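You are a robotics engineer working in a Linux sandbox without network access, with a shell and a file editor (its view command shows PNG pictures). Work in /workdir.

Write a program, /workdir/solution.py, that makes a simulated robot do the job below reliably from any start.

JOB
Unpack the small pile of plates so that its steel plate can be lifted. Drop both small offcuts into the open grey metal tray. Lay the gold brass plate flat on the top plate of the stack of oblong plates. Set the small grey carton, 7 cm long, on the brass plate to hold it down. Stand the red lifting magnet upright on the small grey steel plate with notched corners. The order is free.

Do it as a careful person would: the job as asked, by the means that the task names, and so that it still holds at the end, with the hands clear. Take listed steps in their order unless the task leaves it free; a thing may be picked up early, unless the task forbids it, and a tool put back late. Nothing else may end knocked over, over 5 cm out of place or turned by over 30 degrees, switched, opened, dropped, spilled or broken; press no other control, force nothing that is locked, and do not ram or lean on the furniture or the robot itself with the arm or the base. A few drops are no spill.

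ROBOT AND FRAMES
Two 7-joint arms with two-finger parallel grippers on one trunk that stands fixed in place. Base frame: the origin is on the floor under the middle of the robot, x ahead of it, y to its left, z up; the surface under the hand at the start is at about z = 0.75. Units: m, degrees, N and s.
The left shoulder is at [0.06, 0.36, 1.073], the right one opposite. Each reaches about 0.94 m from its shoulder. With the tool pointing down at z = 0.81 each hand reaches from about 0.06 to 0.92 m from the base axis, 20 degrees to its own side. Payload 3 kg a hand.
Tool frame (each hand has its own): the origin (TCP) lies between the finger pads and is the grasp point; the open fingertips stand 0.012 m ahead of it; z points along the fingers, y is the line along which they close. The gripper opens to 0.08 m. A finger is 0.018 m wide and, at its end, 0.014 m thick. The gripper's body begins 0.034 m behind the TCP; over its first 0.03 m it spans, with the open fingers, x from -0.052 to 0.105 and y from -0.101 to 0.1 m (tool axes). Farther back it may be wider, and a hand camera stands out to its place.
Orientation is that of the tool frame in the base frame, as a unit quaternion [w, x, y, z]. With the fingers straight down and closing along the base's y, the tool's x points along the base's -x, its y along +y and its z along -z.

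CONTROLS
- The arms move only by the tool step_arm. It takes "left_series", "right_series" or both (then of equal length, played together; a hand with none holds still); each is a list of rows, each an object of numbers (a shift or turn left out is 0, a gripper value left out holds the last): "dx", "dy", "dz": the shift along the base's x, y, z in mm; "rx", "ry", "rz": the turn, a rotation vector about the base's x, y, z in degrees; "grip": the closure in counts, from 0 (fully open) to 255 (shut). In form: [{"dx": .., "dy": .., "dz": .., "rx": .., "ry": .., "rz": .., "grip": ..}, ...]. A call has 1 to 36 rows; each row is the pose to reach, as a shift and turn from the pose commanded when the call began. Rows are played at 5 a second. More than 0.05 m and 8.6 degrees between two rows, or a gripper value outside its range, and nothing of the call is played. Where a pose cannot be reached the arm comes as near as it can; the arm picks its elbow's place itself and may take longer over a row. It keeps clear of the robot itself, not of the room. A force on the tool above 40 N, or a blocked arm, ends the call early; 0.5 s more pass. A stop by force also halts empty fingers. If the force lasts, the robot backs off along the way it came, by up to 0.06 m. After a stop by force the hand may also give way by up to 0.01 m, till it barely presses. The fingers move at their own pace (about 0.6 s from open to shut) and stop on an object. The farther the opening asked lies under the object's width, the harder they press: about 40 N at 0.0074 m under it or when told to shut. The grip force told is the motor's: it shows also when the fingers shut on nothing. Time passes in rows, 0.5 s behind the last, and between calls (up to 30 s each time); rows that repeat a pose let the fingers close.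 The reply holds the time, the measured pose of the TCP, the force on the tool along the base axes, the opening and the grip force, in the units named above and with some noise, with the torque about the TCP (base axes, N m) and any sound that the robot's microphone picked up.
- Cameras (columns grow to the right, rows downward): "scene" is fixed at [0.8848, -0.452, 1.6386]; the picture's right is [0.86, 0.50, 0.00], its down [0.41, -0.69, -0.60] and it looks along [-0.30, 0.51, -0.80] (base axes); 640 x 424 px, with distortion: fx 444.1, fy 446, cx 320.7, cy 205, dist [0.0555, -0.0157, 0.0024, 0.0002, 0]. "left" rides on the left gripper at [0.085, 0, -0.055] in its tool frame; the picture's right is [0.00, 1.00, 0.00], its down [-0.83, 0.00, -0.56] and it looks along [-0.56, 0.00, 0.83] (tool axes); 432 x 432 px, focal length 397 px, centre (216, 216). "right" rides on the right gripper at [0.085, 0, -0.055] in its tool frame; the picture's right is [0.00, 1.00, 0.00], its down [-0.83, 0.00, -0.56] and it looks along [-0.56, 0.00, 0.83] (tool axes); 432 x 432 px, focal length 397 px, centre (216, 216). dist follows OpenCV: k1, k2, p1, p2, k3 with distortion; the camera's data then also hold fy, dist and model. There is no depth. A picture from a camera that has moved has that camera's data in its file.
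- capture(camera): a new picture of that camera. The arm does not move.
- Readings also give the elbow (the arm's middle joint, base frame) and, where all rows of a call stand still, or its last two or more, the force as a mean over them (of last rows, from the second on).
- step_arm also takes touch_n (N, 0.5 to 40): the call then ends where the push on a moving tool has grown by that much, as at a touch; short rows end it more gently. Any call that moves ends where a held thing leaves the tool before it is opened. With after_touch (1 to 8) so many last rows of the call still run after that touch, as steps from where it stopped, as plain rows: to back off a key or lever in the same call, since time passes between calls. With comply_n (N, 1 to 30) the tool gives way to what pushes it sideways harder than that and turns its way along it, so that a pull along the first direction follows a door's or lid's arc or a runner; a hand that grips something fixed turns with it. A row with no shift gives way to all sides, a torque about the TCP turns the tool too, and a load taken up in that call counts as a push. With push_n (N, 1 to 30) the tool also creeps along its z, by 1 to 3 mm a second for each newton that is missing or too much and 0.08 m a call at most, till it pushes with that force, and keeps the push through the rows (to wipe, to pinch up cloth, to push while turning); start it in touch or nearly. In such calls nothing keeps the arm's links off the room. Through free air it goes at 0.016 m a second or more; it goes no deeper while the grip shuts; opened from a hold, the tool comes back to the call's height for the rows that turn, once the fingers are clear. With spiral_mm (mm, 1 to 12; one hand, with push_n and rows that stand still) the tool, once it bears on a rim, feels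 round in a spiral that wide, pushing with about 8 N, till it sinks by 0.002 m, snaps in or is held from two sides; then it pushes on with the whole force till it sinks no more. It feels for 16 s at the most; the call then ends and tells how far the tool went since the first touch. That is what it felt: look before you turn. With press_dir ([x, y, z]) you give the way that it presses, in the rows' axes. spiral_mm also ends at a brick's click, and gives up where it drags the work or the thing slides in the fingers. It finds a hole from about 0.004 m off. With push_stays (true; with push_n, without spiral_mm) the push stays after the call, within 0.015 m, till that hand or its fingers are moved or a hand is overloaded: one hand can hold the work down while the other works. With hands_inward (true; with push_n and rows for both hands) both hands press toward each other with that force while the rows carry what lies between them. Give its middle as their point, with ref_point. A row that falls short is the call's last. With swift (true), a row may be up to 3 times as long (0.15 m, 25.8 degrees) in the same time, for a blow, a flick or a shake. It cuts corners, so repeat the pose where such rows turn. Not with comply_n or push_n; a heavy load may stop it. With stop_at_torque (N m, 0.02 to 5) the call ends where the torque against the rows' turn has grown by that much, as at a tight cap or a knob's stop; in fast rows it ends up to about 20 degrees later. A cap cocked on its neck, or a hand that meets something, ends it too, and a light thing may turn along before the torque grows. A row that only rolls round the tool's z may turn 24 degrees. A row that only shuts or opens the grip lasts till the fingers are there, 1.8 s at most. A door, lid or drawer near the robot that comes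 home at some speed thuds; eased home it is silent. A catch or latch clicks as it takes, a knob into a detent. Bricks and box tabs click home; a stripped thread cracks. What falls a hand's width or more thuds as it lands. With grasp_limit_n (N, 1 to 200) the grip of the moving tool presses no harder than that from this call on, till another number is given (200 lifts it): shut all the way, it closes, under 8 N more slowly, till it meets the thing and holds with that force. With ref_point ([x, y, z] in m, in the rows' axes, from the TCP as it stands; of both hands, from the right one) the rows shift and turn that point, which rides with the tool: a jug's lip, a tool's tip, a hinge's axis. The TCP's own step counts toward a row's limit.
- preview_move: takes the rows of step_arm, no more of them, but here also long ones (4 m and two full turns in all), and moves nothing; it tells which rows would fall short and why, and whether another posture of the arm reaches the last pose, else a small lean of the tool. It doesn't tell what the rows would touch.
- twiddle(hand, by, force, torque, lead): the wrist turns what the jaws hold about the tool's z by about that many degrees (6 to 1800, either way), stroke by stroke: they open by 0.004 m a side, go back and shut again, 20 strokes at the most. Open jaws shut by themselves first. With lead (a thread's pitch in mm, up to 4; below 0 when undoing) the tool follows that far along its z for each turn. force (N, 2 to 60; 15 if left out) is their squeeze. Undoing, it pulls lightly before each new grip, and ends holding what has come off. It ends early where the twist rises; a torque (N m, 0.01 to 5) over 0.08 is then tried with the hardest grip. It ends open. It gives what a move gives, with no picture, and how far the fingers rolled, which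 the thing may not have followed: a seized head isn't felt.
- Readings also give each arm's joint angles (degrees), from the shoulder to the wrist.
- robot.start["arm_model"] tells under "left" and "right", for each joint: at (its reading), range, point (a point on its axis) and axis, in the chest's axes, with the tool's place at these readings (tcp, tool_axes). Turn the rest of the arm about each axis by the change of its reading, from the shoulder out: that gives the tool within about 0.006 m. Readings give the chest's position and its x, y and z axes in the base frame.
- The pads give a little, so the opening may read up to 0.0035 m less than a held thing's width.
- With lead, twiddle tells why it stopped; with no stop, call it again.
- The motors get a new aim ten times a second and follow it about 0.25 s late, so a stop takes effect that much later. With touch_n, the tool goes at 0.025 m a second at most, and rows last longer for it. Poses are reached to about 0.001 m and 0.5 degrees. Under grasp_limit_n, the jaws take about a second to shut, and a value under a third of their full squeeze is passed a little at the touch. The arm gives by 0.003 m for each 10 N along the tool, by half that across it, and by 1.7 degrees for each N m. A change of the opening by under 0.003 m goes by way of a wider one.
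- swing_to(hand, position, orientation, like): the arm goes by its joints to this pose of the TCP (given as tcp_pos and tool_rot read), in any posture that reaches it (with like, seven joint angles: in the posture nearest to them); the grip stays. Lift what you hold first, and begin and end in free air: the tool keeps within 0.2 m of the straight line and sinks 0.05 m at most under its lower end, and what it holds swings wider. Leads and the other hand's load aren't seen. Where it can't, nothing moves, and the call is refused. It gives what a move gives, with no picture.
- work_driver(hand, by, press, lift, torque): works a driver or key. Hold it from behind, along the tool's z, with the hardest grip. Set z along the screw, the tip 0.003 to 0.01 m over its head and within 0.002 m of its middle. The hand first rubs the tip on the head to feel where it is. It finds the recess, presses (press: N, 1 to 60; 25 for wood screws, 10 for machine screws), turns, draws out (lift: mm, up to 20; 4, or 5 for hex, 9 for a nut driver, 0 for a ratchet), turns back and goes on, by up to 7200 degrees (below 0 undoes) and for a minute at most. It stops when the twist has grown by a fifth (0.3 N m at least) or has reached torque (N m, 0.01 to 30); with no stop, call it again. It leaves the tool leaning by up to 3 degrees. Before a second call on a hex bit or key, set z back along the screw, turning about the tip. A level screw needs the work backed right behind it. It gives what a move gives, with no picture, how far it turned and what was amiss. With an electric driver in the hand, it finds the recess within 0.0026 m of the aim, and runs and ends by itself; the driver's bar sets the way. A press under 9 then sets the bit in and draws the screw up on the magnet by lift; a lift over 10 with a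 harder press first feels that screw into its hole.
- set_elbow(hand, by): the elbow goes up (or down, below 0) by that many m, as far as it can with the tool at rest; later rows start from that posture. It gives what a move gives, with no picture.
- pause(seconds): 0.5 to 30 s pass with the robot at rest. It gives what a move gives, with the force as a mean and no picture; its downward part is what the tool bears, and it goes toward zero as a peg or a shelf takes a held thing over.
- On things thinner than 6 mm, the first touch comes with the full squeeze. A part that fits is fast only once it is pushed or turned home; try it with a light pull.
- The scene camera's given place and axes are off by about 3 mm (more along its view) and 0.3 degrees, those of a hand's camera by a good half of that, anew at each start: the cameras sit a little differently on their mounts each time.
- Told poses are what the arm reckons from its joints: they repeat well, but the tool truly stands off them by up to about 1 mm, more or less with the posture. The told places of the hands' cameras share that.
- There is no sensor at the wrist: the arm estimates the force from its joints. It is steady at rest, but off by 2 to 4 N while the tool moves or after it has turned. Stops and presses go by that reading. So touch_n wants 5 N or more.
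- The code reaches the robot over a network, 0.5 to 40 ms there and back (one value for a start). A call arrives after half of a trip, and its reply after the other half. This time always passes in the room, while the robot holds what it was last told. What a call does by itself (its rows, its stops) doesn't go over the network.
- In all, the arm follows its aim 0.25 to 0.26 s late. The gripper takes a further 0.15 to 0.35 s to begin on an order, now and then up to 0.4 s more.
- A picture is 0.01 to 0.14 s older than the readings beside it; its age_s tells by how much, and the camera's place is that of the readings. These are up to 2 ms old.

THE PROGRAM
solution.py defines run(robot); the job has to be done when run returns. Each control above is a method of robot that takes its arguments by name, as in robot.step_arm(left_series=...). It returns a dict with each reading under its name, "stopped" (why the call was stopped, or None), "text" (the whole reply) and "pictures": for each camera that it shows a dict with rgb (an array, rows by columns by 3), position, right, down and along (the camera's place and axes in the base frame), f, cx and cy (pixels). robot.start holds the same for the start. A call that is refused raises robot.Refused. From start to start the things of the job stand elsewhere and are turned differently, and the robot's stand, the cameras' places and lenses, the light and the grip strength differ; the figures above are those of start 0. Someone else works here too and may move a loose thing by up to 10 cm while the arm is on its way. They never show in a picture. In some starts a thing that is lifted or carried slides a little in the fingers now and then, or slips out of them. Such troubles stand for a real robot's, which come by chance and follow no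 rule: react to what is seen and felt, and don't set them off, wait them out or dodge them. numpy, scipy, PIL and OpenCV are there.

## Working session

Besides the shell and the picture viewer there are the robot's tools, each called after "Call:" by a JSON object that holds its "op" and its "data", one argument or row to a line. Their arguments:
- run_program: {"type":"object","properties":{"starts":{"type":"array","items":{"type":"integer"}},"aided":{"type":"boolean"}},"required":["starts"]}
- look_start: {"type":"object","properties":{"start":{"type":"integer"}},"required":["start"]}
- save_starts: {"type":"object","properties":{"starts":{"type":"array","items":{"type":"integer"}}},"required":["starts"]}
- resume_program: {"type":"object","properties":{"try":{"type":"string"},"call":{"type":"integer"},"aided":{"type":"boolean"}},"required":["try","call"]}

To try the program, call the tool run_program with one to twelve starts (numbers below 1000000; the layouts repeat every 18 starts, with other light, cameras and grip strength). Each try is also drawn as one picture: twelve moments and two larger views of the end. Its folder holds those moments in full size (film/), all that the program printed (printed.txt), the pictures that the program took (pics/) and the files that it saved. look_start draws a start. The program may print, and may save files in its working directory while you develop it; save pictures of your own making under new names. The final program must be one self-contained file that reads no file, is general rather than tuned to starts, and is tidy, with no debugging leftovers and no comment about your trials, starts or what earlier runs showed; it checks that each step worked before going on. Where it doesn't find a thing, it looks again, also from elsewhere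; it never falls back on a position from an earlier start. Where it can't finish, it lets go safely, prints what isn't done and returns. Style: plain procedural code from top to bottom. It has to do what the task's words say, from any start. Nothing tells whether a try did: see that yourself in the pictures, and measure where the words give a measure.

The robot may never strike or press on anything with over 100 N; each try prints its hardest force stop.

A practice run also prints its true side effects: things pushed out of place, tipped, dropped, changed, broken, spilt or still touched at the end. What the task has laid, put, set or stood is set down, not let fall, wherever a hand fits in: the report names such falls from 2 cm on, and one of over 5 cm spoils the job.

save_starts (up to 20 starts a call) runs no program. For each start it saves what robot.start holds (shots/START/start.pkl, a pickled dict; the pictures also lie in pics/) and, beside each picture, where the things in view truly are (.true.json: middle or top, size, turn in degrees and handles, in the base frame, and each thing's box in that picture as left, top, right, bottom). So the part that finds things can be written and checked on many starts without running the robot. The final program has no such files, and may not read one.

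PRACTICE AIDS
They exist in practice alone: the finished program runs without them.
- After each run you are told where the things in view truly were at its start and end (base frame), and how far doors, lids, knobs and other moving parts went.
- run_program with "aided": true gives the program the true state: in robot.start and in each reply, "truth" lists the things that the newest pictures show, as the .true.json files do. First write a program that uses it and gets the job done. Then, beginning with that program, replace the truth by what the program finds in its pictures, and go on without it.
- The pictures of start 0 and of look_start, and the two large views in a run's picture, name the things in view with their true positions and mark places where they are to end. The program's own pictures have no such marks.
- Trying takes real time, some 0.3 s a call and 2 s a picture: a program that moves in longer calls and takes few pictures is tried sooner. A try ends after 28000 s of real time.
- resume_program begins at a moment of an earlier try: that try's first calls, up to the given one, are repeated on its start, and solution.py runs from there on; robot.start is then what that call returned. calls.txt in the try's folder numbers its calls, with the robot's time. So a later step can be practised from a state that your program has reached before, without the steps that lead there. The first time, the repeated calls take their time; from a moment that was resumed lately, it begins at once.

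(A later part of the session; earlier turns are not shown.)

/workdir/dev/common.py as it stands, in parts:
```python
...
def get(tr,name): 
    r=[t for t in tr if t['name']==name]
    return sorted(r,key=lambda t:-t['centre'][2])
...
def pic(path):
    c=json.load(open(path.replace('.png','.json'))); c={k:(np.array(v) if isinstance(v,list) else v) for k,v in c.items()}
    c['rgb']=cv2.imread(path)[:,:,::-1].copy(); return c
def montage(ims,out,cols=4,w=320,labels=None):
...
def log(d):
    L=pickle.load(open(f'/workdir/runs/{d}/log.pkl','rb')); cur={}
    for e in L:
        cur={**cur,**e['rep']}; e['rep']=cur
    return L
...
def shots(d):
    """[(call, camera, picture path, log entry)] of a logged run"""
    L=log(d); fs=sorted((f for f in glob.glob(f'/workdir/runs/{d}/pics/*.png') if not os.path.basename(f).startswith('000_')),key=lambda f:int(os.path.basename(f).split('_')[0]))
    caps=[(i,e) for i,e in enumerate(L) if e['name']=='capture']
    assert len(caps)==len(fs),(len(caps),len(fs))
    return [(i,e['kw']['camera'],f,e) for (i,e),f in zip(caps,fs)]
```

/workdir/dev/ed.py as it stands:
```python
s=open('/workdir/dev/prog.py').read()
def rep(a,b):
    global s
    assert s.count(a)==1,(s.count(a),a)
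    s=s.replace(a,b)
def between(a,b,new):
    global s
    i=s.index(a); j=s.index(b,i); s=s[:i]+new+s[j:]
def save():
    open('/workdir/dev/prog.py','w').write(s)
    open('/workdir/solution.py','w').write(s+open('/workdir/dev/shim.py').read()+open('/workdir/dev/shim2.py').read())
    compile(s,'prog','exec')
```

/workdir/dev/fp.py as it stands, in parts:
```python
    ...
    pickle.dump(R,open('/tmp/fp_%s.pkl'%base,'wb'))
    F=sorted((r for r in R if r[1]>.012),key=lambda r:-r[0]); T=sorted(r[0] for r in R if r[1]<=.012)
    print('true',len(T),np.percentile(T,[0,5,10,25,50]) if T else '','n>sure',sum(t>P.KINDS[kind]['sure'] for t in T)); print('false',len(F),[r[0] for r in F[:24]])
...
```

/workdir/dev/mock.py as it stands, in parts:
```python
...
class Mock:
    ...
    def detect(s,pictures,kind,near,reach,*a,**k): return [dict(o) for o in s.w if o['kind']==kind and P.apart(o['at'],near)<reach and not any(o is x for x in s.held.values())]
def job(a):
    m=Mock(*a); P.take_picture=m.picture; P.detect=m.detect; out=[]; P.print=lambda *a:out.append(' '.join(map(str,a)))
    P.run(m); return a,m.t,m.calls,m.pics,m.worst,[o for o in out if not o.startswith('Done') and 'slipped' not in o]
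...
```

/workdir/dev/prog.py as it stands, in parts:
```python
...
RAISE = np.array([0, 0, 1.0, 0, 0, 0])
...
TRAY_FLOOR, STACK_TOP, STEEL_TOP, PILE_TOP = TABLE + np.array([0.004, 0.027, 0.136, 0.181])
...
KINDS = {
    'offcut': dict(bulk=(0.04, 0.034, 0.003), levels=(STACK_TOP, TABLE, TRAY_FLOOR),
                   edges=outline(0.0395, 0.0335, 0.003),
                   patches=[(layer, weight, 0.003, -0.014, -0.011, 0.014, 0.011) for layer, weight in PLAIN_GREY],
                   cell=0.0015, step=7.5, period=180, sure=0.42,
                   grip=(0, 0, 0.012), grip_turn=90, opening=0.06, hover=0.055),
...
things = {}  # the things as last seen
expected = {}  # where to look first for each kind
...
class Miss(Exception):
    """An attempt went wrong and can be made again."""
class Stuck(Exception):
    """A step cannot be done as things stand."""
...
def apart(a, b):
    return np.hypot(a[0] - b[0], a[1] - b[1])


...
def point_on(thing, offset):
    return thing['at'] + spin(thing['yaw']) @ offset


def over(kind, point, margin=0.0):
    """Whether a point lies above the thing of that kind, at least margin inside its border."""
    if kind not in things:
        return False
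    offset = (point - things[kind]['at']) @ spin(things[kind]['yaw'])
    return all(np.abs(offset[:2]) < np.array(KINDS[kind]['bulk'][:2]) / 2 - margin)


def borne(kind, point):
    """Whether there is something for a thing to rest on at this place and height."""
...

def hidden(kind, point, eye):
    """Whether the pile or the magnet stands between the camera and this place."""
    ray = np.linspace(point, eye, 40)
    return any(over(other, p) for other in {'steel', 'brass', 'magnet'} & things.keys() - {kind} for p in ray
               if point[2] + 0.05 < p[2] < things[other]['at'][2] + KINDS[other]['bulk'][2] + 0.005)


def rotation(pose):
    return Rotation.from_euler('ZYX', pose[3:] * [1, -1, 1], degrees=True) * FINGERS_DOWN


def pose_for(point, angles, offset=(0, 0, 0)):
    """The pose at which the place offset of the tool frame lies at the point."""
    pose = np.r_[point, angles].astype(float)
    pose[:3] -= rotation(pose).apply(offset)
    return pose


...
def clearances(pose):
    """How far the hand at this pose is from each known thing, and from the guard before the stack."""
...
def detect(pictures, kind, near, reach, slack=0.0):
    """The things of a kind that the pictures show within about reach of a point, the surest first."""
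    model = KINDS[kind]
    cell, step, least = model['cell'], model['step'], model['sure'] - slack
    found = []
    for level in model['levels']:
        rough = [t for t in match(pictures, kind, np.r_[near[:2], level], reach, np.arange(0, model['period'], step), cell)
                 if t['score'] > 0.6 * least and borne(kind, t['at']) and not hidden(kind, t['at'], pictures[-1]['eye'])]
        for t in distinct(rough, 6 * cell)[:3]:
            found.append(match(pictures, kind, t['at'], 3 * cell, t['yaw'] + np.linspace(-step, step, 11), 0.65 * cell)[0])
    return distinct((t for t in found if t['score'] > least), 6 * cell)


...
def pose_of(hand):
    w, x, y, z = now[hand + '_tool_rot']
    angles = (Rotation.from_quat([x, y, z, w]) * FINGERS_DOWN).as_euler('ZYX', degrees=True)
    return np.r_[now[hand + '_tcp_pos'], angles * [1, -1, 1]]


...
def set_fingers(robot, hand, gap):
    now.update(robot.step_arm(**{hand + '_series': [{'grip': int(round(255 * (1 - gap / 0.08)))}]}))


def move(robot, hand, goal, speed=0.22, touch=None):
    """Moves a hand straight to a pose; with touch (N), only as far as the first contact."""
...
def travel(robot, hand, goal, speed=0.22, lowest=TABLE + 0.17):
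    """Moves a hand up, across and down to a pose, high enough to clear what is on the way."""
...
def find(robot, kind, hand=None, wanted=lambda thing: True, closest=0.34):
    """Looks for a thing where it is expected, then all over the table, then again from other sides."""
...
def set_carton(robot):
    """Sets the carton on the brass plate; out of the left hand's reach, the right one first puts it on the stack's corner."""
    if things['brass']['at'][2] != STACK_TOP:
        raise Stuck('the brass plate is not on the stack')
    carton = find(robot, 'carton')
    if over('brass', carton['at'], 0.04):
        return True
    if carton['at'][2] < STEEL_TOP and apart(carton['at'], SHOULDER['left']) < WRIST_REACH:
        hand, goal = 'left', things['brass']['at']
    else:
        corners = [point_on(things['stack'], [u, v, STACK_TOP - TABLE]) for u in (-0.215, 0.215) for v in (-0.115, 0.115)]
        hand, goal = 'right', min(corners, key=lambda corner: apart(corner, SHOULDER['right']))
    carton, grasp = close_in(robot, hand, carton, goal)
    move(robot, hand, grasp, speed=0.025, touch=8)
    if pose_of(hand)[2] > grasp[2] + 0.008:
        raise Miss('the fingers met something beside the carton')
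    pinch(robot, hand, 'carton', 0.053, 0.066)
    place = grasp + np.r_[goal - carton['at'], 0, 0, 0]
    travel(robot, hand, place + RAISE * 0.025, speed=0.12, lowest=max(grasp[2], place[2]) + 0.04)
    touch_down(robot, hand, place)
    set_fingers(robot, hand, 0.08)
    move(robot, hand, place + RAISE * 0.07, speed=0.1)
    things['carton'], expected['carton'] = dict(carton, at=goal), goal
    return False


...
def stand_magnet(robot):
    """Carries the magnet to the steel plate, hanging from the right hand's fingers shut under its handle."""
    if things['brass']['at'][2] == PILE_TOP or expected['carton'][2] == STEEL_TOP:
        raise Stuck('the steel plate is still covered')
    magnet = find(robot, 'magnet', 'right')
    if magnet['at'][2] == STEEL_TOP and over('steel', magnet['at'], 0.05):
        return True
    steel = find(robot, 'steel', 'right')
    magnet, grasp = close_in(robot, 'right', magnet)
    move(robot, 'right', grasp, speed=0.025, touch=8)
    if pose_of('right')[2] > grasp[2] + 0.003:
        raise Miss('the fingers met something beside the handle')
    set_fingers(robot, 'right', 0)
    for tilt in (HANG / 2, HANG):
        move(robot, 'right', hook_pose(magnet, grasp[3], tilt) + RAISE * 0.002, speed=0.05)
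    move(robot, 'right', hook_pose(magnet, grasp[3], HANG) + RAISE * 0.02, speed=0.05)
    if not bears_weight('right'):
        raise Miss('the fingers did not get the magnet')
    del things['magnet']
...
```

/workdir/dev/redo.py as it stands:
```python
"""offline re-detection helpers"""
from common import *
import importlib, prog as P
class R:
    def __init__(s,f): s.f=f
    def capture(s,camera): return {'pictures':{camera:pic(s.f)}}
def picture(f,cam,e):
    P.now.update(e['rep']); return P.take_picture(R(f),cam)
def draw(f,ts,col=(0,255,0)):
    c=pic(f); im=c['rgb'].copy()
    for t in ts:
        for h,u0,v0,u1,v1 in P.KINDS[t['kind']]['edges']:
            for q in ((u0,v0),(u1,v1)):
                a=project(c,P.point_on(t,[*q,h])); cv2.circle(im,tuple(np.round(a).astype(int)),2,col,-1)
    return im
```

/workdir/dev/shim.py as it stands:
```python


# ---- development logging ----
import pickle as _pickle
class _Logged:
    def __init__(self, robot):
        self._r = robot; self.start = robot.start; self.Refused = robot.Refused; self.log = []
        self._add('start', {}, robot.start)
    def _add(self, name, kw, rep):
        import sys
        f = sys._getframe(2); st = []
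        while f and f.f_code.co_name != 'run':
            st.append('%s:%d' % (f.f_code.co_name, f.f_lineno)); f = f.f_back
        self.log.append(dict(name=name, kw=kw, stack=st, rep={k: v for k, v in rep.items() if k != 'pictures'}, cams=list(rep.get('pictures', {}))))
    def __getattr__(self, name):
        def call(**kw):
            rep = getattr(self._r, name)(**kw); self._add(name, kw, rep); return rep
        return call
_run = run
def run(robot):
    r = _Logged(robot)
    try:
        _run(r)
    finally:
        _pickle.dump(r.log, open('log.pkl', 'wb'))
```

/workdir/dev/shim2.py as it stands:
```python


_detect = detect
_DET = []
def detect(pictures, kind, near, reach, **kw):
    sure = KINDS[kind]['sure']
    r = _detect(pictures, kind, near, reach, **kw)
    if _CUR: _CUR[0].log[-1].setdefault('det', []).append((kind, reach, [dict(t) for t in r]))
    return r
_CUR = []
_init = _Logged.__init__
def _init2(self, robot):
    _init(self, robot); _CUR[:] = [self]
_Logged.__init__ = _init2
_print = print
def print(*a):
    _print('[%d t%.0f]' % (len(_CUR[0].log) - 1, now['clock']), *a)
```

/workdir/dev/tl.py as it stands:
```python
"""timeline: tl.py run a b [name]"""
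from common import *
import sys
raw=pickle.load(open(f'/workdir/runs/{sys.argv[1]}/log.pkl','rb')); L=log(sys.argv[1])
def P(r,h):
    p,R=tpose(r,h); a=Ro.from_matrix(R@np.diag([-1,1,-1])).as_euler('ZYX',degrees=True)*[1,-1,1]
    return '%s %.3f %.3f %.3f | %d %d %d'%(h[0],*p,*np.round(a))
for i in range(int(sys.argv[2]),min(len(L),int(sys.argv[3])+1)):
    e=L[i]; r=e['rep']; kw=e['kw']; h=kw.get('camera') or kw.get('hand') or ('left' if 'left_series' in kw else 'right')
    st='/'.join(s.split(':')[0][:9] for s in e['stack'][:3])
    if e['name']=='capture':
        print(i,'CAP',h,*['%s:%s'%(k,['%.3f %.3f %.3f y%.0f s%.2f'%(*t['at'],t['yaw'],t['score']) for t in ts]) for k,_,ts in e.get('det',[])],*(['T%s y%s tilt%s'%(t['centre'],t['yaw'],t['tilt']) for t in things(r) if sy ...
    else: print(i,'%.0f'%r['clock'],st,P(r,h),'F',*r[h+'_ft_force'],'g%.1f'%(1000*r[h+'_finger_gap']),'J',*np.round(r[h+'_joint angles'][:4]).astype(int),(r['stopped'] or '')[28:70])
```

Call:
{"op": "run_program", "data": {
  "starts": [23,27,31,36,40],
  "aided": true
}}

```text
start 23: the program ran to its end; ended at 123 s after 74 calls; force stops 0; side effects: far pack tipped; far pack was dropped, not set down; small carton was let fall 18 cm into its place; picture: runs/010_start23/film.png
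truly, at the start (base frame, m): aluminium offcut middle [0.67, 0.224, 0.778], turned -176.0 degrees; scrap tray middle [0.455, -0.077, 0.77], turned 171.0 degrees; aluminium offcut middle [0.574, 0.337, 0.778], turned -113.0 degrees; brass cover plate middle [0.73, -0.1, 0.932], turned 0.0 degrees; oblong aluminium plate middle [0.716, 0.427, 0.775], turned -90.0 degrees; lifting magnet middle [0.498, -0.393, 0.818], turned -168.0 degrees; steel cover plate middle [0.73, -0.1, 0.886], turned -90.0 degrees; square carton middle [0.73, -0.1, 0.862], turned -90.0 degrees; tall tool case middle [0.73, -0.1, 0.795], turned -90.0 degrees; lifting magnet switch middle [0.495, -0.38, 0.809], turned to 0.0 degrees (shut 0.0, open 90.0)
truly, at the end (base frame, m): aluminium offcut middle [0.67, 0.224, 0.778], turned -176.0 degrees; scrap tray middle [0.455, -0.077, 0.77], turned 171.0 degrees; aluminium offcut middle [0.574, 0.337, 0.778], turned -113.0 degrees; brass cover plate middle [0.713, 0.427, 0.777], turned 1.0 degrees; oblong aluminium plate middle [0.716, 0.427, 0.775], turned -90.0 degrees; small carton middle [0.675, 0.104, 0.772], turned 95.0 degrees; lifting magnet middle [0.498, -0.393, 0.818], turned -168.0 degrees; steel cover plate middle [0.73, -0.1, 0.886], turned -90.0 degrees; square carton middle [0.73, -0.1, 0.862], turned -90.0 degrees; tall tool case middle [0.73, -0.1, 0.795], turned -90.0 degrees; oblong aluminium plate middle [0.716, 0.426, 0.769], turned -90.0 degrees; oblong aluminium plate middle [0.716, 0.427, 0.772], turned -90.0 degrees; oblong aluminium plate middle [0.716, 0.426, 0.763], turned -90.0 degrees; oblong aluminium plate middle [0.716, 0.427, 0.766], turned -90.0 degrees; oblong aluminium plate middle [0.716, 0.427, 0.76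], turned -90.0 degrees; oblong aluminium plate middle [0.716, 0.427, 0.754], turned -90.0 degrees
truly, parts that move: lifting magnet switch turns from 0 (shut) to 90 (open) degrees: 0 at the start, 0 to 0 on the way, 0 at the end; suction lifter lever turns from 0 (shut) to 55 (open) degrees: -0 at the start, -0 to -0 on the way, -0 at the end
[71 t118] {'name': 'small carton', 'centre': [0.675, 0.104, 0.772], 'size': [0.07, 0.06, 0.045], 'yaw': 95.0, 'tilt': 180, 'foot_top_z': [0.75, 0.795]}

start 27: the program ran to its end; ended at 123 s after 74 calls; force stops 0; side effects: far pack tipped; far pack was dropped, not set down; small carton was let fall 16 cm into its place; picture: runs/010_start27/film.png
truly, at the start (base frame, m): aluminium offcut middle [0.742, 0.167, 0.778], turned 46.0 degrees; scrap tray middle [0.483, -0.088, 0.77], turned -93.0 degrees; aluminium offcut middle [0.816, 0.401, 0.778], turned -64.0 degrees; brass cover plate middle [0.78, -0.15, 0.932], turned 0.0 degrees; oblong aluminium plate middle [0.766, 0.377, 0.775], turned -90.0 degrees; lifting magnet middle [0.549, -0.337, 0.818], turned -178.0 degrees; steel cover plate middle [0.78, -0.15, 0.886], turned -90.0 degrees; lifting magnet switch middle [0.549, -0.324, 0.809], turned to 0.0 degrees (shut 0.0, open 90.0); square carton middle [0.78, -0.15, 0.862], turned -90.0 degrees; oblong aluminium plate middle [0.766, 0.377, 0.772], turned -90.0 degrees; tall tool case middle [0.78, -0.15, 0.795], turned -90.0 degrees; oblong aluminium plate middle [0.766, 0.376, 0.769], turned -90.0 degrees; oblong aluminium plate middle [0.766, 0.377, 0.766], turned -90.0 degrees; oblong aluminium plate middle [0.766, 0.376, 0.763], turned -90.0 degrees; oblong aluminium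 plate middle [0.766, 0.377, 0.76], turned -90.0 degrees; oblong aluminium plate middle [0.767, 0.377, 0.757], turned -90.0 degrees
truly, at the end (base frame, m): aluminium offcut middle [0.742, 0.167, 0.778], turned 46.0 degrees; scrap tray middle [0.483, -0.088, 0.77], turned -93.0 degrees; brass cover plate middle [0.767, 0.37, 0.779], turned 0.0 degrees; oblong aluminium plate middle [0.766, 0.377, 0.775], turned -90.0 degrees; small carton middle [0.683, 0.038, 0.785], turned 88.0 degrees; lifting magnet middle [0.549, -0.337, 0.818], turned -178.0 degrees; steel cover plate middle [0.78, -0.15, 0.886], turned -90.0 degrees; square carton middle [0.78, -0.15, 0.862], turned -90.0 degrees; tall tool case middle [0.78, -0.15, 0.795], turned -90.0 degrees; oblong aluminium plate middle [0.766, 0.376, 0.769], turned -90.0 degrees; oblong aluminium plate middle [0.766, 0.377, 0.772], turned -90.0 degrees; oblong aluminium plate middle [0.766, 0.376, 0.763], turned -90.0 degrees; oblong aluminium plate middle [0.766, 0.377, 0.766], turned -90.0 degrees; oblong aluminium plate middle [0.766, 0.377, 0.76], turned -90.0 degrees; oblong aluminium plate middle [0.766, 0.377, 0.754], turned -90.0 degrees; oblong aluminium plate middle [0.767, 0.377, 0.757], turned -90.0 degrees
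truly, parts that move: lifting magnet switch turns from 0 (shut) to 90 (open) degrees: 0 at the start, 0 to 0 on the way, 0 at the end; suction lifter lever turns from 0 (shut) to 55 (open) degrees: -0 at the start, -0 to -0 on the way, -0 at the end
[71 t119] {'name': 'small carton', 'centre': [0.683, 0.038, 0.785], 'size': [0.07, 0.06, 0.045], 'yaw': 88.0, 'tilt': 90, 'foot_top_z': [0.75, 0.82]}

start 31: the program crashed; ended at 88 s after 52 calls; force stops 0; side effects: none; picture: runs/010_start31/film.png
truly, at the start (base frame, m): aluminium offcut middle [0.683, 0.323, 0.778], turned 122.0 degrees; scrap tray middle [0.418, 0.014, 0.77], turned -14.0 degrees; aluminium offcut middle [0.767, 0.422, 0.778], turned -120.0 degrees; brass cover plate middle [0.78, -0.15, 0.932], turned 0.0 degrees; oblong aluminium plate middle [0.766, 0.377, 0.775], turned -90.0 degrees; small carton middle [0.78, -0.15, 0.909], turned -90.0 degrees; lifting magnet middle [0.427, -0.404, 0.818], turned -165.0 degrees; steel cover plate middle [0.78, -0.15, 0.886], turned -90.0 degrees; square carton middle [0.78, -0.15, 0.862], turned -90.0 degrees; lifting magnet switch middle [0.424, -0.391, 0.809], turned to 0.0 degrees (shut 0.0, open 90.0)
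truly, at the end (base frame, m): aluminium offcut middle [0.683, 0.322, 0.778], turned 122.0 degrees; scrap tray middle [0.418, 0.014, 0.77], turned -14.0 degrees; aluminium offcut middle [0.767, 0.422, 0.778], turned -120.0 degrees; brass cover plate middle [0.765, 0.372, 0.78], turned 1.0 degrees; oblong aluminium plate middle [0.766, 0.377, 0.775], turned -90.0 degrees; small carton middle [0.78, -0.148, 0.909], turned -91.0 degrees; lifting magnet middle [0.427, -0.404, 0.818], turned -165.0 degrees; steel cover plate middle [0.78, -0.15, 0.886], turned -90.0 degrees; square carton middle [0.78, -0.15, 0.862], turned -90.0 degrees; tall tool case middle [0.78, -0.15, 0.795], turned -90.0 degrees; suction lifter lever middle [1.055, -0.27, 0.784], turned to -0.0 degrees (shut 0.0, open 55.0); suction lifter middle [1.075, -0.27, 0.803], turned -90.0 degrees; oblong aluminium plate middle [0.766, 0.377, 0.772], turned -90.0 degrees; oblong aluminium plate middle [0.766, 0.376, 0.769], turned -90.0 degrees; oblong aluminium plate middle [0.766, 0.377, 0.766], turned -90.0 degrees; oblong aluminium plate middle [0.766, 0.376, 0.763], turned -90.0 degrees
truly, parts that move: lifting magnet switch turns from 0 (shut) to 90 (open) degrees: 0 at the start, 0 to 0 on the way, 0 at the end; suction lifter lever turns from 0 (shut) to 55 (open) degrees: -0 at the start, -0 to -0 on the way, -0 at the end
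Traceback (most recent call last):
  File "solution.py", line 729, in run
    _run(r)
    ~~~~^^^
  File "solution.py", line 695, in run
    move(robot, hand, grasp+RAISE*.04)
    ~~~~^^^^^^^^^^^^^^^^^^^^^^^^^^^^^^
  File "solution.py", line 328, in move
    raise Miss('the load slipped out of the fingers')
<run_path>.Miss: the load slipped out of the fingers

start 36: the program ran to its end; ended at 113 s after 71 calls; force stops 0; side effects: far pack was dropped, not set down; small carton was let fall 17 cm into its place; picture: runs/010_start36/film.png
truly, at the start (base frame, m): aluminium offcut middle [0.576, 0.327, 0.778], turned -98.0 degrees; scrap tray middle [0.412, 0.018, 0.77], turned 105.0 degrees; aluminium offcut middle [0.711, 0.221, 0.778], turned 150.0 degrees; brass cover plate middle [0.73, -0.15, 0.932], turned 0.0 degrees; oblong aluminium plate middle [0.716, 0.377, 0.775], turned -90.0 degrees; lifting magnet middle [0.559, -0.157, 0.818], turned 9.0 degrees; steel cover plate middle [0.73, -0.15, 0.886], turned -90.0 degrees; lifting magnet switch middle [0.561, -0.17, 0.809], turned to 0.0 degrees (shut 0.0, open 90.0); square carton middle [0.73, -0.15, 0.862], turned -90.0 degrees; tall tool case middle [0.73, -0.15, 0.795], turned -90.0 degrees
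truly, at the end (base frame, m): scrap tray middle [0.412, 0.018, 0.77], turned 105.0 degrees; aluminium offcut middle [0.711, 0.221, 0.778], turned 150.0 degrees; brass cover plate middle [0.717, 0.331, 0.777], turned 1.0 degrees; oblong aluminium plate middle [0.716, 0.377, 0.775], turned -90.0 degrees; small carton middle [0.654, 0.03, 0.772], turned -90.0 degrees; lifting magnet middle [0.559, -0.157, 0.818], turned 9.0 degrees; steel cover plate middle [0.73, -0.15, 0.886], turned -90.0 degrees; tall tool case middle [0.73, -0.15, 0.795], turned -90.0 degrees; lifting magnet switch middle [0.561, -0.17, 0.809], turned to 0.0 degrees (shut 0.0, open 90.0); oblong aluminium plate middle [0.716, 0.376, 0.769], turned -90.0 degrees; oblong aluminium plate middle [0.716, 0.377, 0.772], turned -90.0 degrees; oblong aluminium plate middle [0.716, 0.376, 0.763], turned -90.0 degrees; oblong aluminium plate middle [0.716, 0.377, 0.76], turned -90.0 degrees; oblong aluminium plate middle [0.716, 0.377, 0.754], turned -90.0 degrees; oblong aluminium plate middle [0.716, 0.376, 0.751], turned -90.0 degrees; oblong aluminium plate middle [0.717, 0.378, 0.757], turned -90.0 degrees
truly, parts that move: lifting magnet switch turns from 0 (shut) to 90 (open) degrees: 0 at the start, 0 to 0 on the way, 0 at the end; suction lifter lever turns from 0 (shut) to 55 (open) degrees: -0 at the start, -0 to -0 on the way, -0 at the end
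[28 t55] Trying again: the load slipped out of the fingers
[68 t109] {'name': 'small carton', 'centre': [0.654, 0.03, 0.772], 'size': [0.07, 0.06, 0.045], 'yaw': -90.0, 'tilt': 0, 'foot_top_z': [0.75, 0.795]}

start 40: the program ran to its end; ended at 124 s after 78 calls; force stops 0; side effects: far pack was dropped, not set down; picture: runs/010_start40/film.png
truly, at the start (base frame, m): aluminium offcut middle [0.747, 0.133, 0.778], turned -178.0 degrees; scrap tray middle [0.54, -0.043, 0.77], turned -169.0 degrees; aluminium offcut middle [0.575, 0.316, 0.778], turned -128.0 degrees; brass cover plate middle [0.73, -0.15, 0.932], turned 0.0 degrees; oblong aluminium plate middle [0.715, 0.377, 0.775], turned -90.0 degrees; lifting magnet middle [0.472, -0.336, 0.818], turned 60.0 degrees; steel cover plate middle [0.73, -0.15, 0.886], turned -90.0 degrees; lifting magnet switch middle [0.483, -0.343, 0.809], turned to 0.0 degrees (shut 0.0, open 90.0); square carton middle [0.73, -0.15, 0.862], turned -90.0 degrees; tall tool case middle [0.73, -0.15, 0.795], turned -90.0 degrees; oblong aluminium plate middle [0.716, 0.377, 0.772], turned -90.0 degrees; oblong aluminium plate middle [0.716, 0.376, 0.769], turned -90.0 degrees
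truly, at the end (base frame, m): aluminium offcut middle [0.747, 0.133, 0.778], turned -178.0 degrees; scrap tray middle [0.54, -0.043, 0.77], turned -169.0 degrees; brass cover plate middle [0.719, 0.373, 0.777], turned 0.0 degrees; oblong aluminium plate middle [0.715, 0.377, 0.775], turned -90.0 degrees; small carton middle [0.632, 0.195, 0.799], turned -88.0 degrees; lifting magnet middle [0.472, -0.336, 0.818], turned 60.0 degrees; steel cover plate middle [0.73, -0.15, 0.886], turned -90.0 degrees; oblong aluminium plate middle [0.716, 0.377, 0.772], turned -90.0 degrees; oblong aluminium plate middle [0.716, 0.376, 0.769], turned -90.0 degrees; oblong aluminium plate middle [0.716, 0.376, 0.763], turned -90.0 degrees; oblong aluminium plate middle [0.716, 0.377, 0.76], turned -90.0 degrees; oblong aluminium plate middle [0.717, 0.378, 0.757], turned -90.0 degrees; oblong aluminium plate middle [0.716, 0.377, 0.754], turned -90.0 degrees; oblong aluminium plate middle [0.716, 0.376, 0.751], turned -90.0 degrees; tall tool case middle [0.73, -0.15, 0.795], turned -90.0 degrees; lifting magnet switch middle [0.483, -0.343, 0.809], turned to 0.0 degrees (shut 0.0, open 90.0)
truly, parts that move: lifting magnet switch turns from 0 (shut) to 90 (open) degrees: 0 at the start, 0 to 0 on the way, 0 at the end; suction lifter lever turns from 0 (shut) to 55 (open) degrees: -0 at the start, -0 to -0 on the way, -0 at the end
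[71 t116] {'name': 'small carton', 'centre': [0.619, 0.121, 0.799], 'size': [0.07, 0.06, 0.045], 'yaw': -89.0, 'tilt': 0, 'foot_top_z': [0.777, 0.822]}
```

```bash
cd /workdir/dev; python3 tl.py 010_start36 20 34 brass | cut -c1-170; python3 - <<'E'
from redo import *
for run,a,b in (('010_start36',22,31),('009_start46',71,80),('010_start40',24,36)):
    L=log(run)
    for i in range(a,b): print(run,i,L[i]['rep']['clock'],[(t['centre'],t['tilt']) for t in things(L[i]['rep']) if 'brass' in t['name']],L[i]['rep']['left_finger_gap'],L[i]['rep']['left_finger_force'],[l for l in L[i]['rep']['text'].split('\n') if 'sound' in l or 'heard' in l])
ims=[];lab=[]
for run in ('010_start23','010_start27'):
  S=shots(run); print([(i,cam) for i,cam,f,e in S][-12:])
  k=[n for n,(i,cam,f,e) in enumerate(S) if any(r==.02 for _,r,_ in e.get('det',[]))][-1]
  for i,cam,f,e in [S[k+1],S[k+2],S[k+3],S[-1]]: ims.append(pic(f)['rgb']); lab.append(run[-2:]+':%d'%i)
montage(ims,'/tmp/a.png',4,400,lab)
E
```

```text
20 41 move/travel/lay_brass l 0.730 0.015 1.012 | 0 0 -80 F 1.2 -0.4 -0.8 g23.8 J 5 40 12 88 
21 43 move/lay_brass/accomplis l 0.731 -0.044 0.933 | 0 0 -80 F 1.0 -0.7 -1.4 g23.8 J 9 51 14 81 
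22 45 move/lay_brass/accomplis l 0.730 -0.085 0.932 | 0 0 -80 F 0.0 0.7 -0.5 g23.8 J 14 53 13 76 
23 46 set_finge/lay_brass/accomplis l 0.730 -0.086 0.934 | 0 0 -81 F -0.4 -0.9 3.9 g3.2 J 14 53 13 76 
24 48 move/lay_brass/accomplis l 0.730 -0.070 0.959 | 0 0 -92 F -0.2 0.3 -1.6 g0.7 J 8 54 18 79 
25 51 move/lay_brass/accomplis l 0.714 0.352 0.907 | 0 0 -93 F 0.7 1.0 -1.1 g0.7 J -22 55 5 82 
26 53 move/lay_brass/accomplis l 0.716 0.375 0.878 | 0 0 -72 F -0.1 0.6 -3.0 g0.7 J -15 50 -4 85 
27 54 move/lay_brass/accomplis l 0.714 0.430 0.858 | 0 0 -57 F -0.6 0.5 1.0 g0.0 J -13 48 -9 84 
28 55 set_finge/move/lay_brass l 0.714 0.430 0.858 | 0 0 -57 F 0.0 0.0 0.3 g0.0 J -13 48 -9 84 : the held thing left the tool; the comman
29 56 set_finge/let_go/accomplis l 0.714 0.430 0.858 | 0 0 -57 F -0.1 0.0 0.4 g29.9 J -13 48 -9 84 
30 57 move/travel/look_at l 0.715 0.430 0.920 | 0 0 -57 F 0.5 0.5 -0.6 g29.9 J -13 42 -9 86 
31 60 move/travel/look_at l 0.671 0.377 1.023 | 2 -15 0 F -1.6 1.3 1.5 g29.9 J 16 24 -21 93 
32 61 set_finge/look_at/find l 0.671 0.377 1.023 | 2 -15 0 F -1.8 0.5 2.0 g79.9 J 16 24 -21 93 
33 CAP left brass:['0.718 0.333 0.777 y1 s0.79'] T[0.717, 0.331, 0.777] y1.0 tilt0
34 62 move/travel/look_at l 0.673 0.336 1.023 | -2 -14 0 F -3.2 -0.3 1.5 g79.9 J 19 24 -19 93 
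010_start36 22 45.1 [([0.73, -0.15, 0.932], 0)] 0.0238 0.1 []
010_start36 23 46.4 [([0.73, -0.15, 0.932], 1)] 0.0032 25.5 []
010_start36 24 48.5 [([0.73, -0.135, 0.96], 2)] 0.0007 25.9 []
010_start36 25 51.3 [([0.714, 0.287, 0.91], 3)] 0.0007 26.3 []
010_start36 26 52.6 [([0.716, 0.313, 0.858], 18)] 0.0007 25.9 []
010_start36 27 53.9 [([0.717, 0.331, 0.777], 0)] 0.0 20.2 []
010_start36 28 54.6 [([0.717, 0.331, 0.777], 0)] 0.0 20.7 []
010_start36 29 56.1 [([0.717, 0.331, 0.777], 0)] 0.0299 0.1 []
010_start36 30 57.0 [([0.717, 0.331, 0.777], 0)] 0.0299 0.1 []
009_start46 71 121.6 [([0.78, -0.2, 0.932], 0)] 0.0238 0.0 []
009_start46 72 122.8 [([0.78, -0.2, 0.933], 3)] 0.002 38.6 []
009_start46 73 124.1 [([0.78, -0.183, 0.959], 1)] 0.0009 39.2 []
009_start46 74 126.8 [([0.766, 0.235, 0.911], 3)] 0.0009 38.7 []
009_start46 75 128.1 [([0.765, 0.262, 0.856], 18)] 0.0009 39.3 []
009_start46 76 129.5 [([0.766, 0.294, 0.777], 0)] 0.0 30.3 []
009_start46 77 130.2 [([0.766, 0.294, 0.777], 0)] 0.0 30.0 []
009_start46 78 131.3 [([0.766, 0.294, 0.777], 0)] 0.0299 0.1 []
009_start46 79 132.2 [([0.766, 0.294, 0.777], 0)] 0.0299 0.1 []
010_start40 24 49.7 [([0.73, -0.15, 0.933], 1)] 0.003 26.6 []
010_start40 25 51.0 [([0.731, -0.133, 0.962], 2)] 0.0007 27.0 []
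010_start40 26 53.9 [([0.719, 0.286, 0.911], 3)] 0.0007 26.9 []
010_start40 27 55.2 [([0.719, 0.311, 0.858], 18)] 0.0007 27.1 []
010_start40 28 56.5 [([0.719, 0.374, 0.825], 33)] 0.0007 26.5 []
010_start40 29 57.6 [([0.719, 0.372, 0.818], 35)] 0.0007 26.9 []
010_start40 30 58.8 [([0.719, 0.372, 0.815], 33)] 0.01 0.2 []
010_start40 31 59.9 [([0.719, 0.376, 0.808], 26)] 0.04 0.7 []
010_start40 32 61.2 [([0.719, 0.38, 0.799], 18)] 0.0799 0.0 []
010_start40 33 62.5 [([0.719, 0.376, 0.792], 12)] 0.0799 0.0 []
010_start40 34 63.8 [([0.719, 0.373, 0.777], 0)] 0.0799 0.0 []
010_start40 35 65.4 [([0.719, 0.373, 0.777], 0)] 0.0799 0.1 []
[(38, 'left'), (42, 'right'), (46, 'right'), (54, 'right'), (56, 'right'), (59, 'left'), (61, 'left'), (63, 'left'), (65, 'left'), (68, 'right'), (71, 'left'), (74, 'left')]
[(38, 'left'), (42, 'right'), (46, 'right'), (54, 'right'), (56, 'right'), (59, 'left'), (61, 'left'), (63, 'left'), (65, 'left'), (68, 'right'), (71, 'left'), (74, 'left')]
```

View /tmp/a.png

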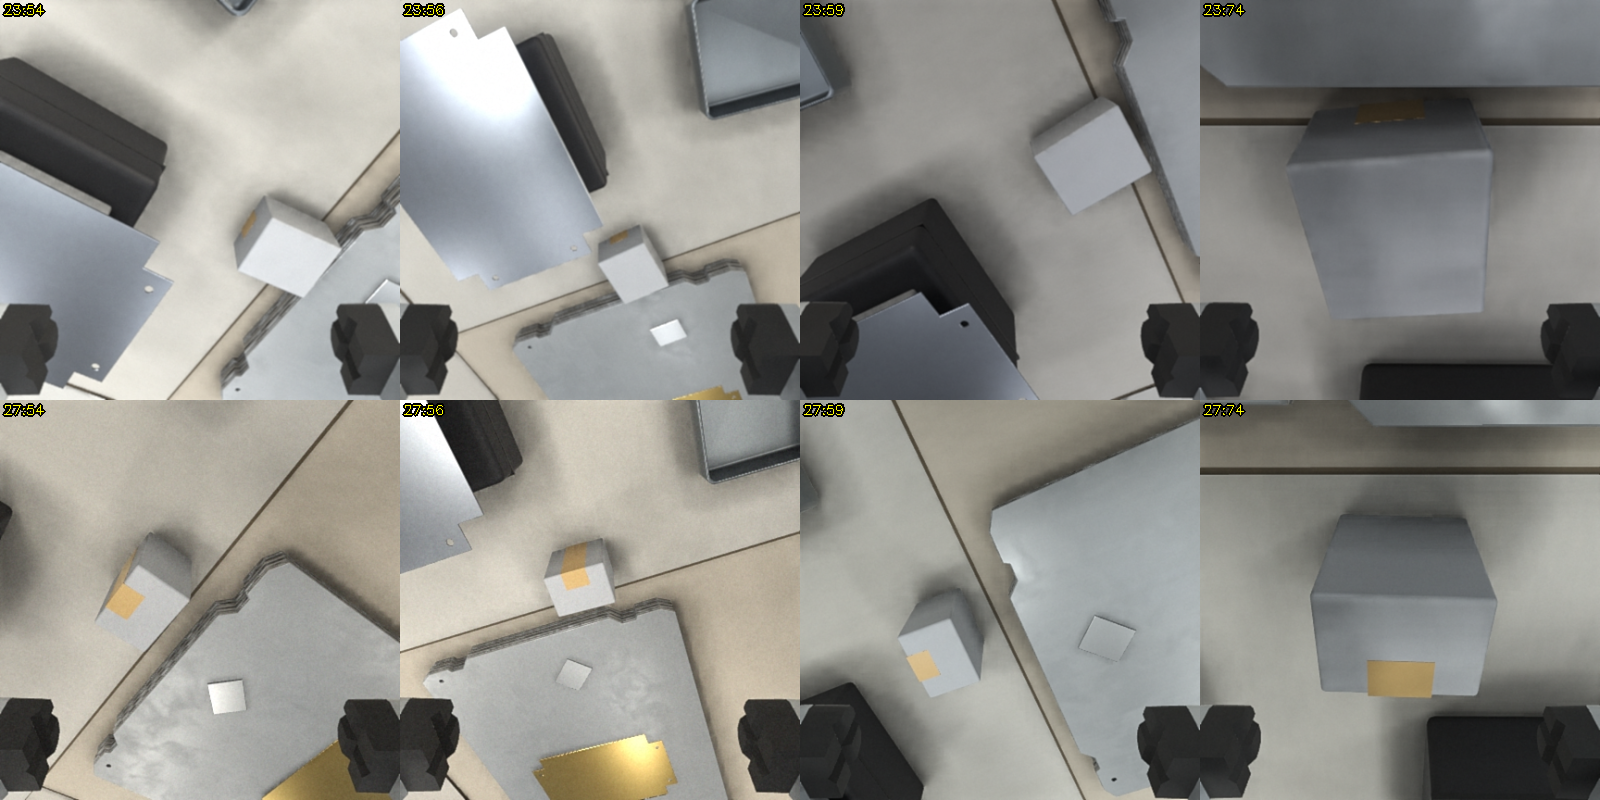

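```bash
cd /workdir/dev; python3 - <<'E'
from ed import *
rep("place + RAISE * 0.025, speed=0.12, lowest","place + RAISE * 0.025, speed=0.2, lowest")
save()
E
sed -i 's/if r\[1\]>.012),key/if r[1]>.012 and (r[6]==0 or base=="offcut")),key/' fp.py
for k in carton tray; do python3 fp.py $k 0.25 009; cp /tmp/a.png /tmp/$k.png; done; python3 -c "
import cv2,numpy as np
cv2.imwrite('/tmp/a.png',np.vstack([cv2.imread('/tmp/%s.png'%k)[:160] for k in ('carton','tray')]))"
```

```text
true 42 [0.88   0.99   1.     1.0325 1.11  ] n>sure 41
false 12 [0.76, 0.74, 0.71, 0.7, 0.69, 0.69, 0.68, 0.67, 0.67, 0.66, 0.66, 0.65]
true 56 [0.5    0.6775 0.865  0.9475 0.99  ] n>sure 52
false 4 [0.65, 0.63, 0.54, 0.53]
```

```bash
cd /workdir/dev; for k in magnet brass; do python3 fp.py $k 0.25 009; cp /tmp/a.png /tmp/$k.png; done; python3 -c "
import cv2,numpy as np
cv2.imwrite('/tmp/a.png',np.vstack([cv2.imread('/tmp/%s.png'%k)[:160] for k in ('carton','tray','magnet','brass')]))"
```

```text
true 55 [0.79  0.858 0.956 1.11  1.19 ] n>sure 49
false 8 [0.87, 0.78, 0.75, 0.75, 0.75, 0.74, 0.72, 0.71]
true 45 [0.28  0.526 0.744 0.78  0.8  ] n>sure 42
false 2 [0.29, 0.28]
```

View /tmp/a.png

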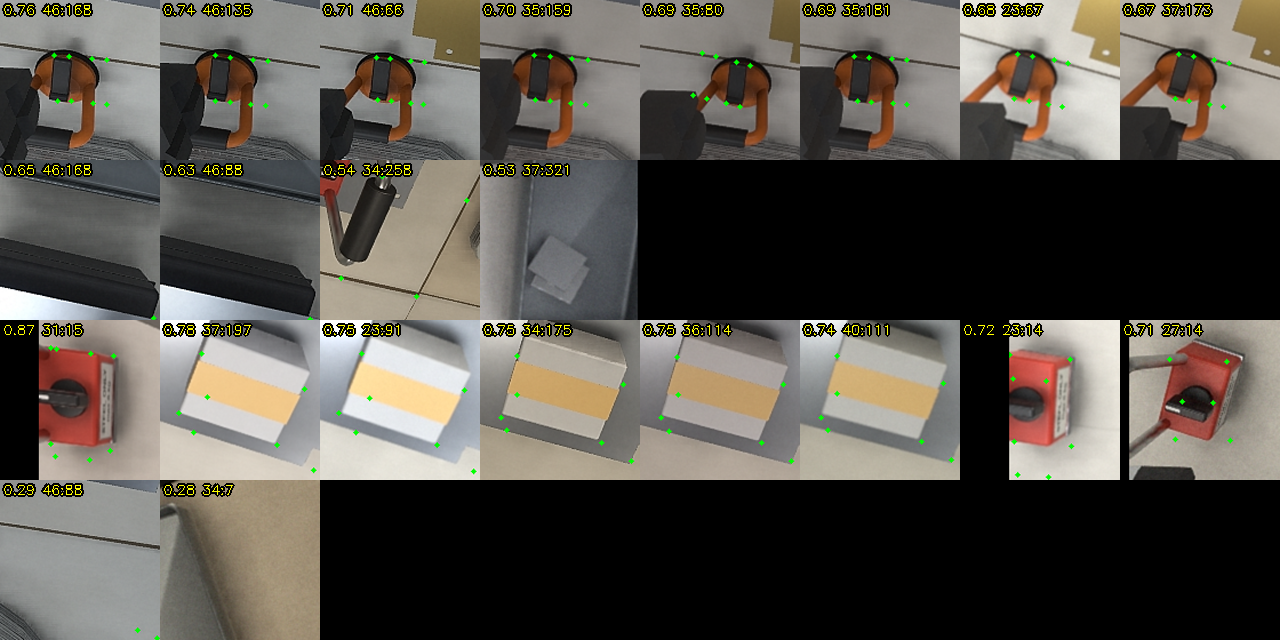

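```bash
cd /workdir/dev; python3 - <<'E'
from ed import *
between("def hidden(","def rotation(",'''def hidden(point, eye):
    """Whether the pile or the magnet stands between the camera and this place."""
    return any(over(kind, p) for kind in things.keys() & {'steel', 'brass', 'magnet'} for p in np.linspace(point, eye, 40)
               if point[2] + 0.05 < p[2] < things[kind]['at'][2] + KINDS[kind]['bulk'][2] + 0.005)


''')
rep(''' and borne(kind, t['at']) and not hidden(kind, t['at'], pictures[-1]['eye'])]
''',''' and borne(kind, t['at'])]
        if kind == 'offcut':
            rough = [t for t in rough if not hidden(t['at'], pictures[0]['eye'])]
''')
rep('''    if things['brass']['at'][2] == PILE_TOP or expected['carton'][2] == STEEL_TOP:
        raise Stuck('the steel plate is still covered')
''','''    if things['brass']['at'][2] == PILE_TOP:
        raise Stuck('the brass plate is still on the pile')
''')
rep('''    steel = find(robot, 'steel', 'right')
''','''    steel = find(robot, 'steel', 'right')
    if any(over('steel', carton['at']) for carton in detect([steel['picture']], 'carton', steel['at'], 0.1)):
        raise Stuck('the carton is still on the steel plate')
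''')
save()
E
cat > d9.py <<'E'
import mock, prog as P, numpy as np, collections
from multiprocessing import Pool
orig=P.handiest_grasp; R=[]
def hg(hand,thing,b):
    g=orig(hand,thing,b); c=P.clearances(g); names=list(P.things)+['guard']
    R.append((round(float(c.min()),3),names[c.argmin()-1],round(float(P.clearances(P.pose_for(g[:3],g[3:],[0,0,P.KINDS[thing['kind']]['hover']])).min()),3),thing['kind'],hand,g.round(2).tolist())); return g
P.handiest_grasp=hg
def j(n):
    R.clear(); r=mock.job((n%18,n)); return r[5],[(*x,n) for x in R],r[4]['-j1'],r[4]['pile'],r[4]['guard']
if __name__=='__main__':
    with Pool(2) as p: A=p.map(j,range(108))
    print([(n,a[0]) for n,a in enumerate(A) if a[0]])
    G=sorted(x for a in A for x in a[1]); print(len(G)); [print(x) for x in G[:14]]
    for k in (2,3,4): print(sorted(a[k][:3] for a in A)[:4])
E
time python3 d9.py
```

```text
[(9, ['Not done: carton onto the brass plate (the hand has no room above the carton)']), (15, ['Not done: offcuts into the tray (the offcut is not to be seen)']), (54, ['Not done: carton onto the brass plate (the hand has no room above the carton)']), (87, ['Not done: offcuts into the tray (the offcut is not to be seen)']), (96, ['Not done: offcuts into the tray (the offcut is not to be seen)', 'Not done: carton onto the brass plate (the hand has no room above the carton)']), (97, ['Not done: carton onto the brass plate (the hand has no room above the carton)']), (98, ['Not done: carton onto the brass plate (the hand has no room above the carton)'])]
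633
(-0.038, 'steel', -0.019, 'carton', 'left', [0.72, 0.0, 0.77, 22.65, 0.0, 0.0], 9)
(-0.038, 'steel', -0.019, 'carton', 'left', [0.72, 0.0, 0.77, 22.65, 0.0, 0.0], 9)
(-0.037, 'steel', -0.019, 'carton', 'left', [0.67, -0.03, 0.77, -33.4, 0.0, 0.0], 54)
(-0.033, 'steel', -0.011, 'carton', 'left', [0.67, -0.03, 0.77, -33.4, 10.0, 0.0], 54)
(-0.026, 'steel', 0.011, 'carton', 'left', [0.73, 0.0, 0.77, 57.55, -20.0, 0.0], 98)
(-0.025, 'stack', 0.026, 'offcut', 'left', [0.64, 0.05, 0.76, -40.72, -10.0, 0.0], 74)
(-0.023, 'stack', 0.022, 'offcut', 'left', [0.6, 0.23, 0.76, -29.86, 20.0, 0.0], 13)
(-0.02, 'stack', 0.026, 'offcut', 'left', [0.63, 0.04, 0.76, -58.9, 10.0, 0.0], 74)
(-0.019, 'tray', 0.009, 'offcut', 'left', [0.46, -0.16, 0.76, -46.93, 20.0, 0.0], 33)
(-0.018, 'steel', -0.018, 'carton', 'left', [0.71, -0.0, 0.77, 36.67, 0.0, 0.0], 98)
(-0.018, 'steel', -0.018, 'carton', 'left', [0.71, -0.0, 0.77, 36.67, 0.0, 0.0], 98)
(-0.015, 'stack', 0.022, 'offcut', 'left', [0.54, 0.3, 0.76, -24.66, -20.0, 0.0], 5)
(-0.015, 'stack', 0.041, 'carton', 'left', [0.63, 0.14, 0.77, 1.74, 0.0, 0.0], 65)
(-0.015, 'stack', 0.045, 'carton', 'left', [0.55, 0.24, 0.77, -59.93, 0.0, 0.0], 83)
[(-48.261, 'travel/drop_o', '[ 0.59 -0.23  0.89]'), (-47.634, 'move/drop_o', '[ 0.59 -0.23  0.79]'), (-47.627, 'move/drop_o', '[ 0.59 -0.23  0.79]'), (-47.627, 'move/drop_o', '[ 0.59 -0.23  0.79]')]
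[(-0.026, 'move/drop_o', '[ 0.57 -0.04  0.79]'), (-0.026, 'move/drop_o', '[ 0.57 -0.04  0.79]'), (-0.026, 'move/drop_o', '[ 0.57 -0.04  0.79]'), (-0.026, 'move/drop_o', '[ 0.57 -0.04  0.79]')]
[(0.028, 'move/lay_br', '[ 0.78 -0.12  0.96]'), (0.028, 'move/lay_br', '[ 0.78 -0.12  0.96]'), (0.028, 'move/lay_br', '[ 0.78 -0.12  0.96]'), (0.029, 'move/lay_br', '[ 0.78 -0.12  0.96]')]
real	2m9.644s
user	4m7.779s
sys	0m0.221s
```

```bash
cd /workdir/dev; cat > exp2.py <<'E'


_pinch = pinch; _N = {'offcut': 0, 'carton': 0}
def pinch(robot, hand, kind, a, b):
    """practice: let go at awkward places"""
    _pinch(robot, hand, kind, a, b); _N[kind] += 1; n = _N[kind]; p = pose_of(hand)
    st, tr = things['stack'], things['tray']; k = int(round(tr['at'][0] * 1000)) % 3
    if kind == 'carton' and n == 1:
        q = p + [-0.065, 0.155, 0.04, 0, 0, 0]
        move(robot, hand, p + RAISE * .04); move(robot, hand, q)
    elif kind == 'offcut' and n == 1:
        q = np.r_[st['at'][0] - .165 - .034, st['at'][1] - .02, .81, -30, 0, 0]; travel(robot, hand, q)
    elif kind == 'offcut' and n == 2:
        c = min((point_on(tr, o) for o in ([.112, 0, 0], [-.112, 0, 0], [0, .087, 0], [0, -.087, 0])), key=lambda c: apart(c, st['at']))
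        q = np.r_[c[:2], .825, -40, 0, 0]; travel(robot, hand, q)
    else:
        return
    set_fingers(robot, hand, .08)
    raise Miss('let go on purpose')
E
cat prog.py exp2.py shim.py shim2.py > ../solution.py
```

```text
(no output)
```

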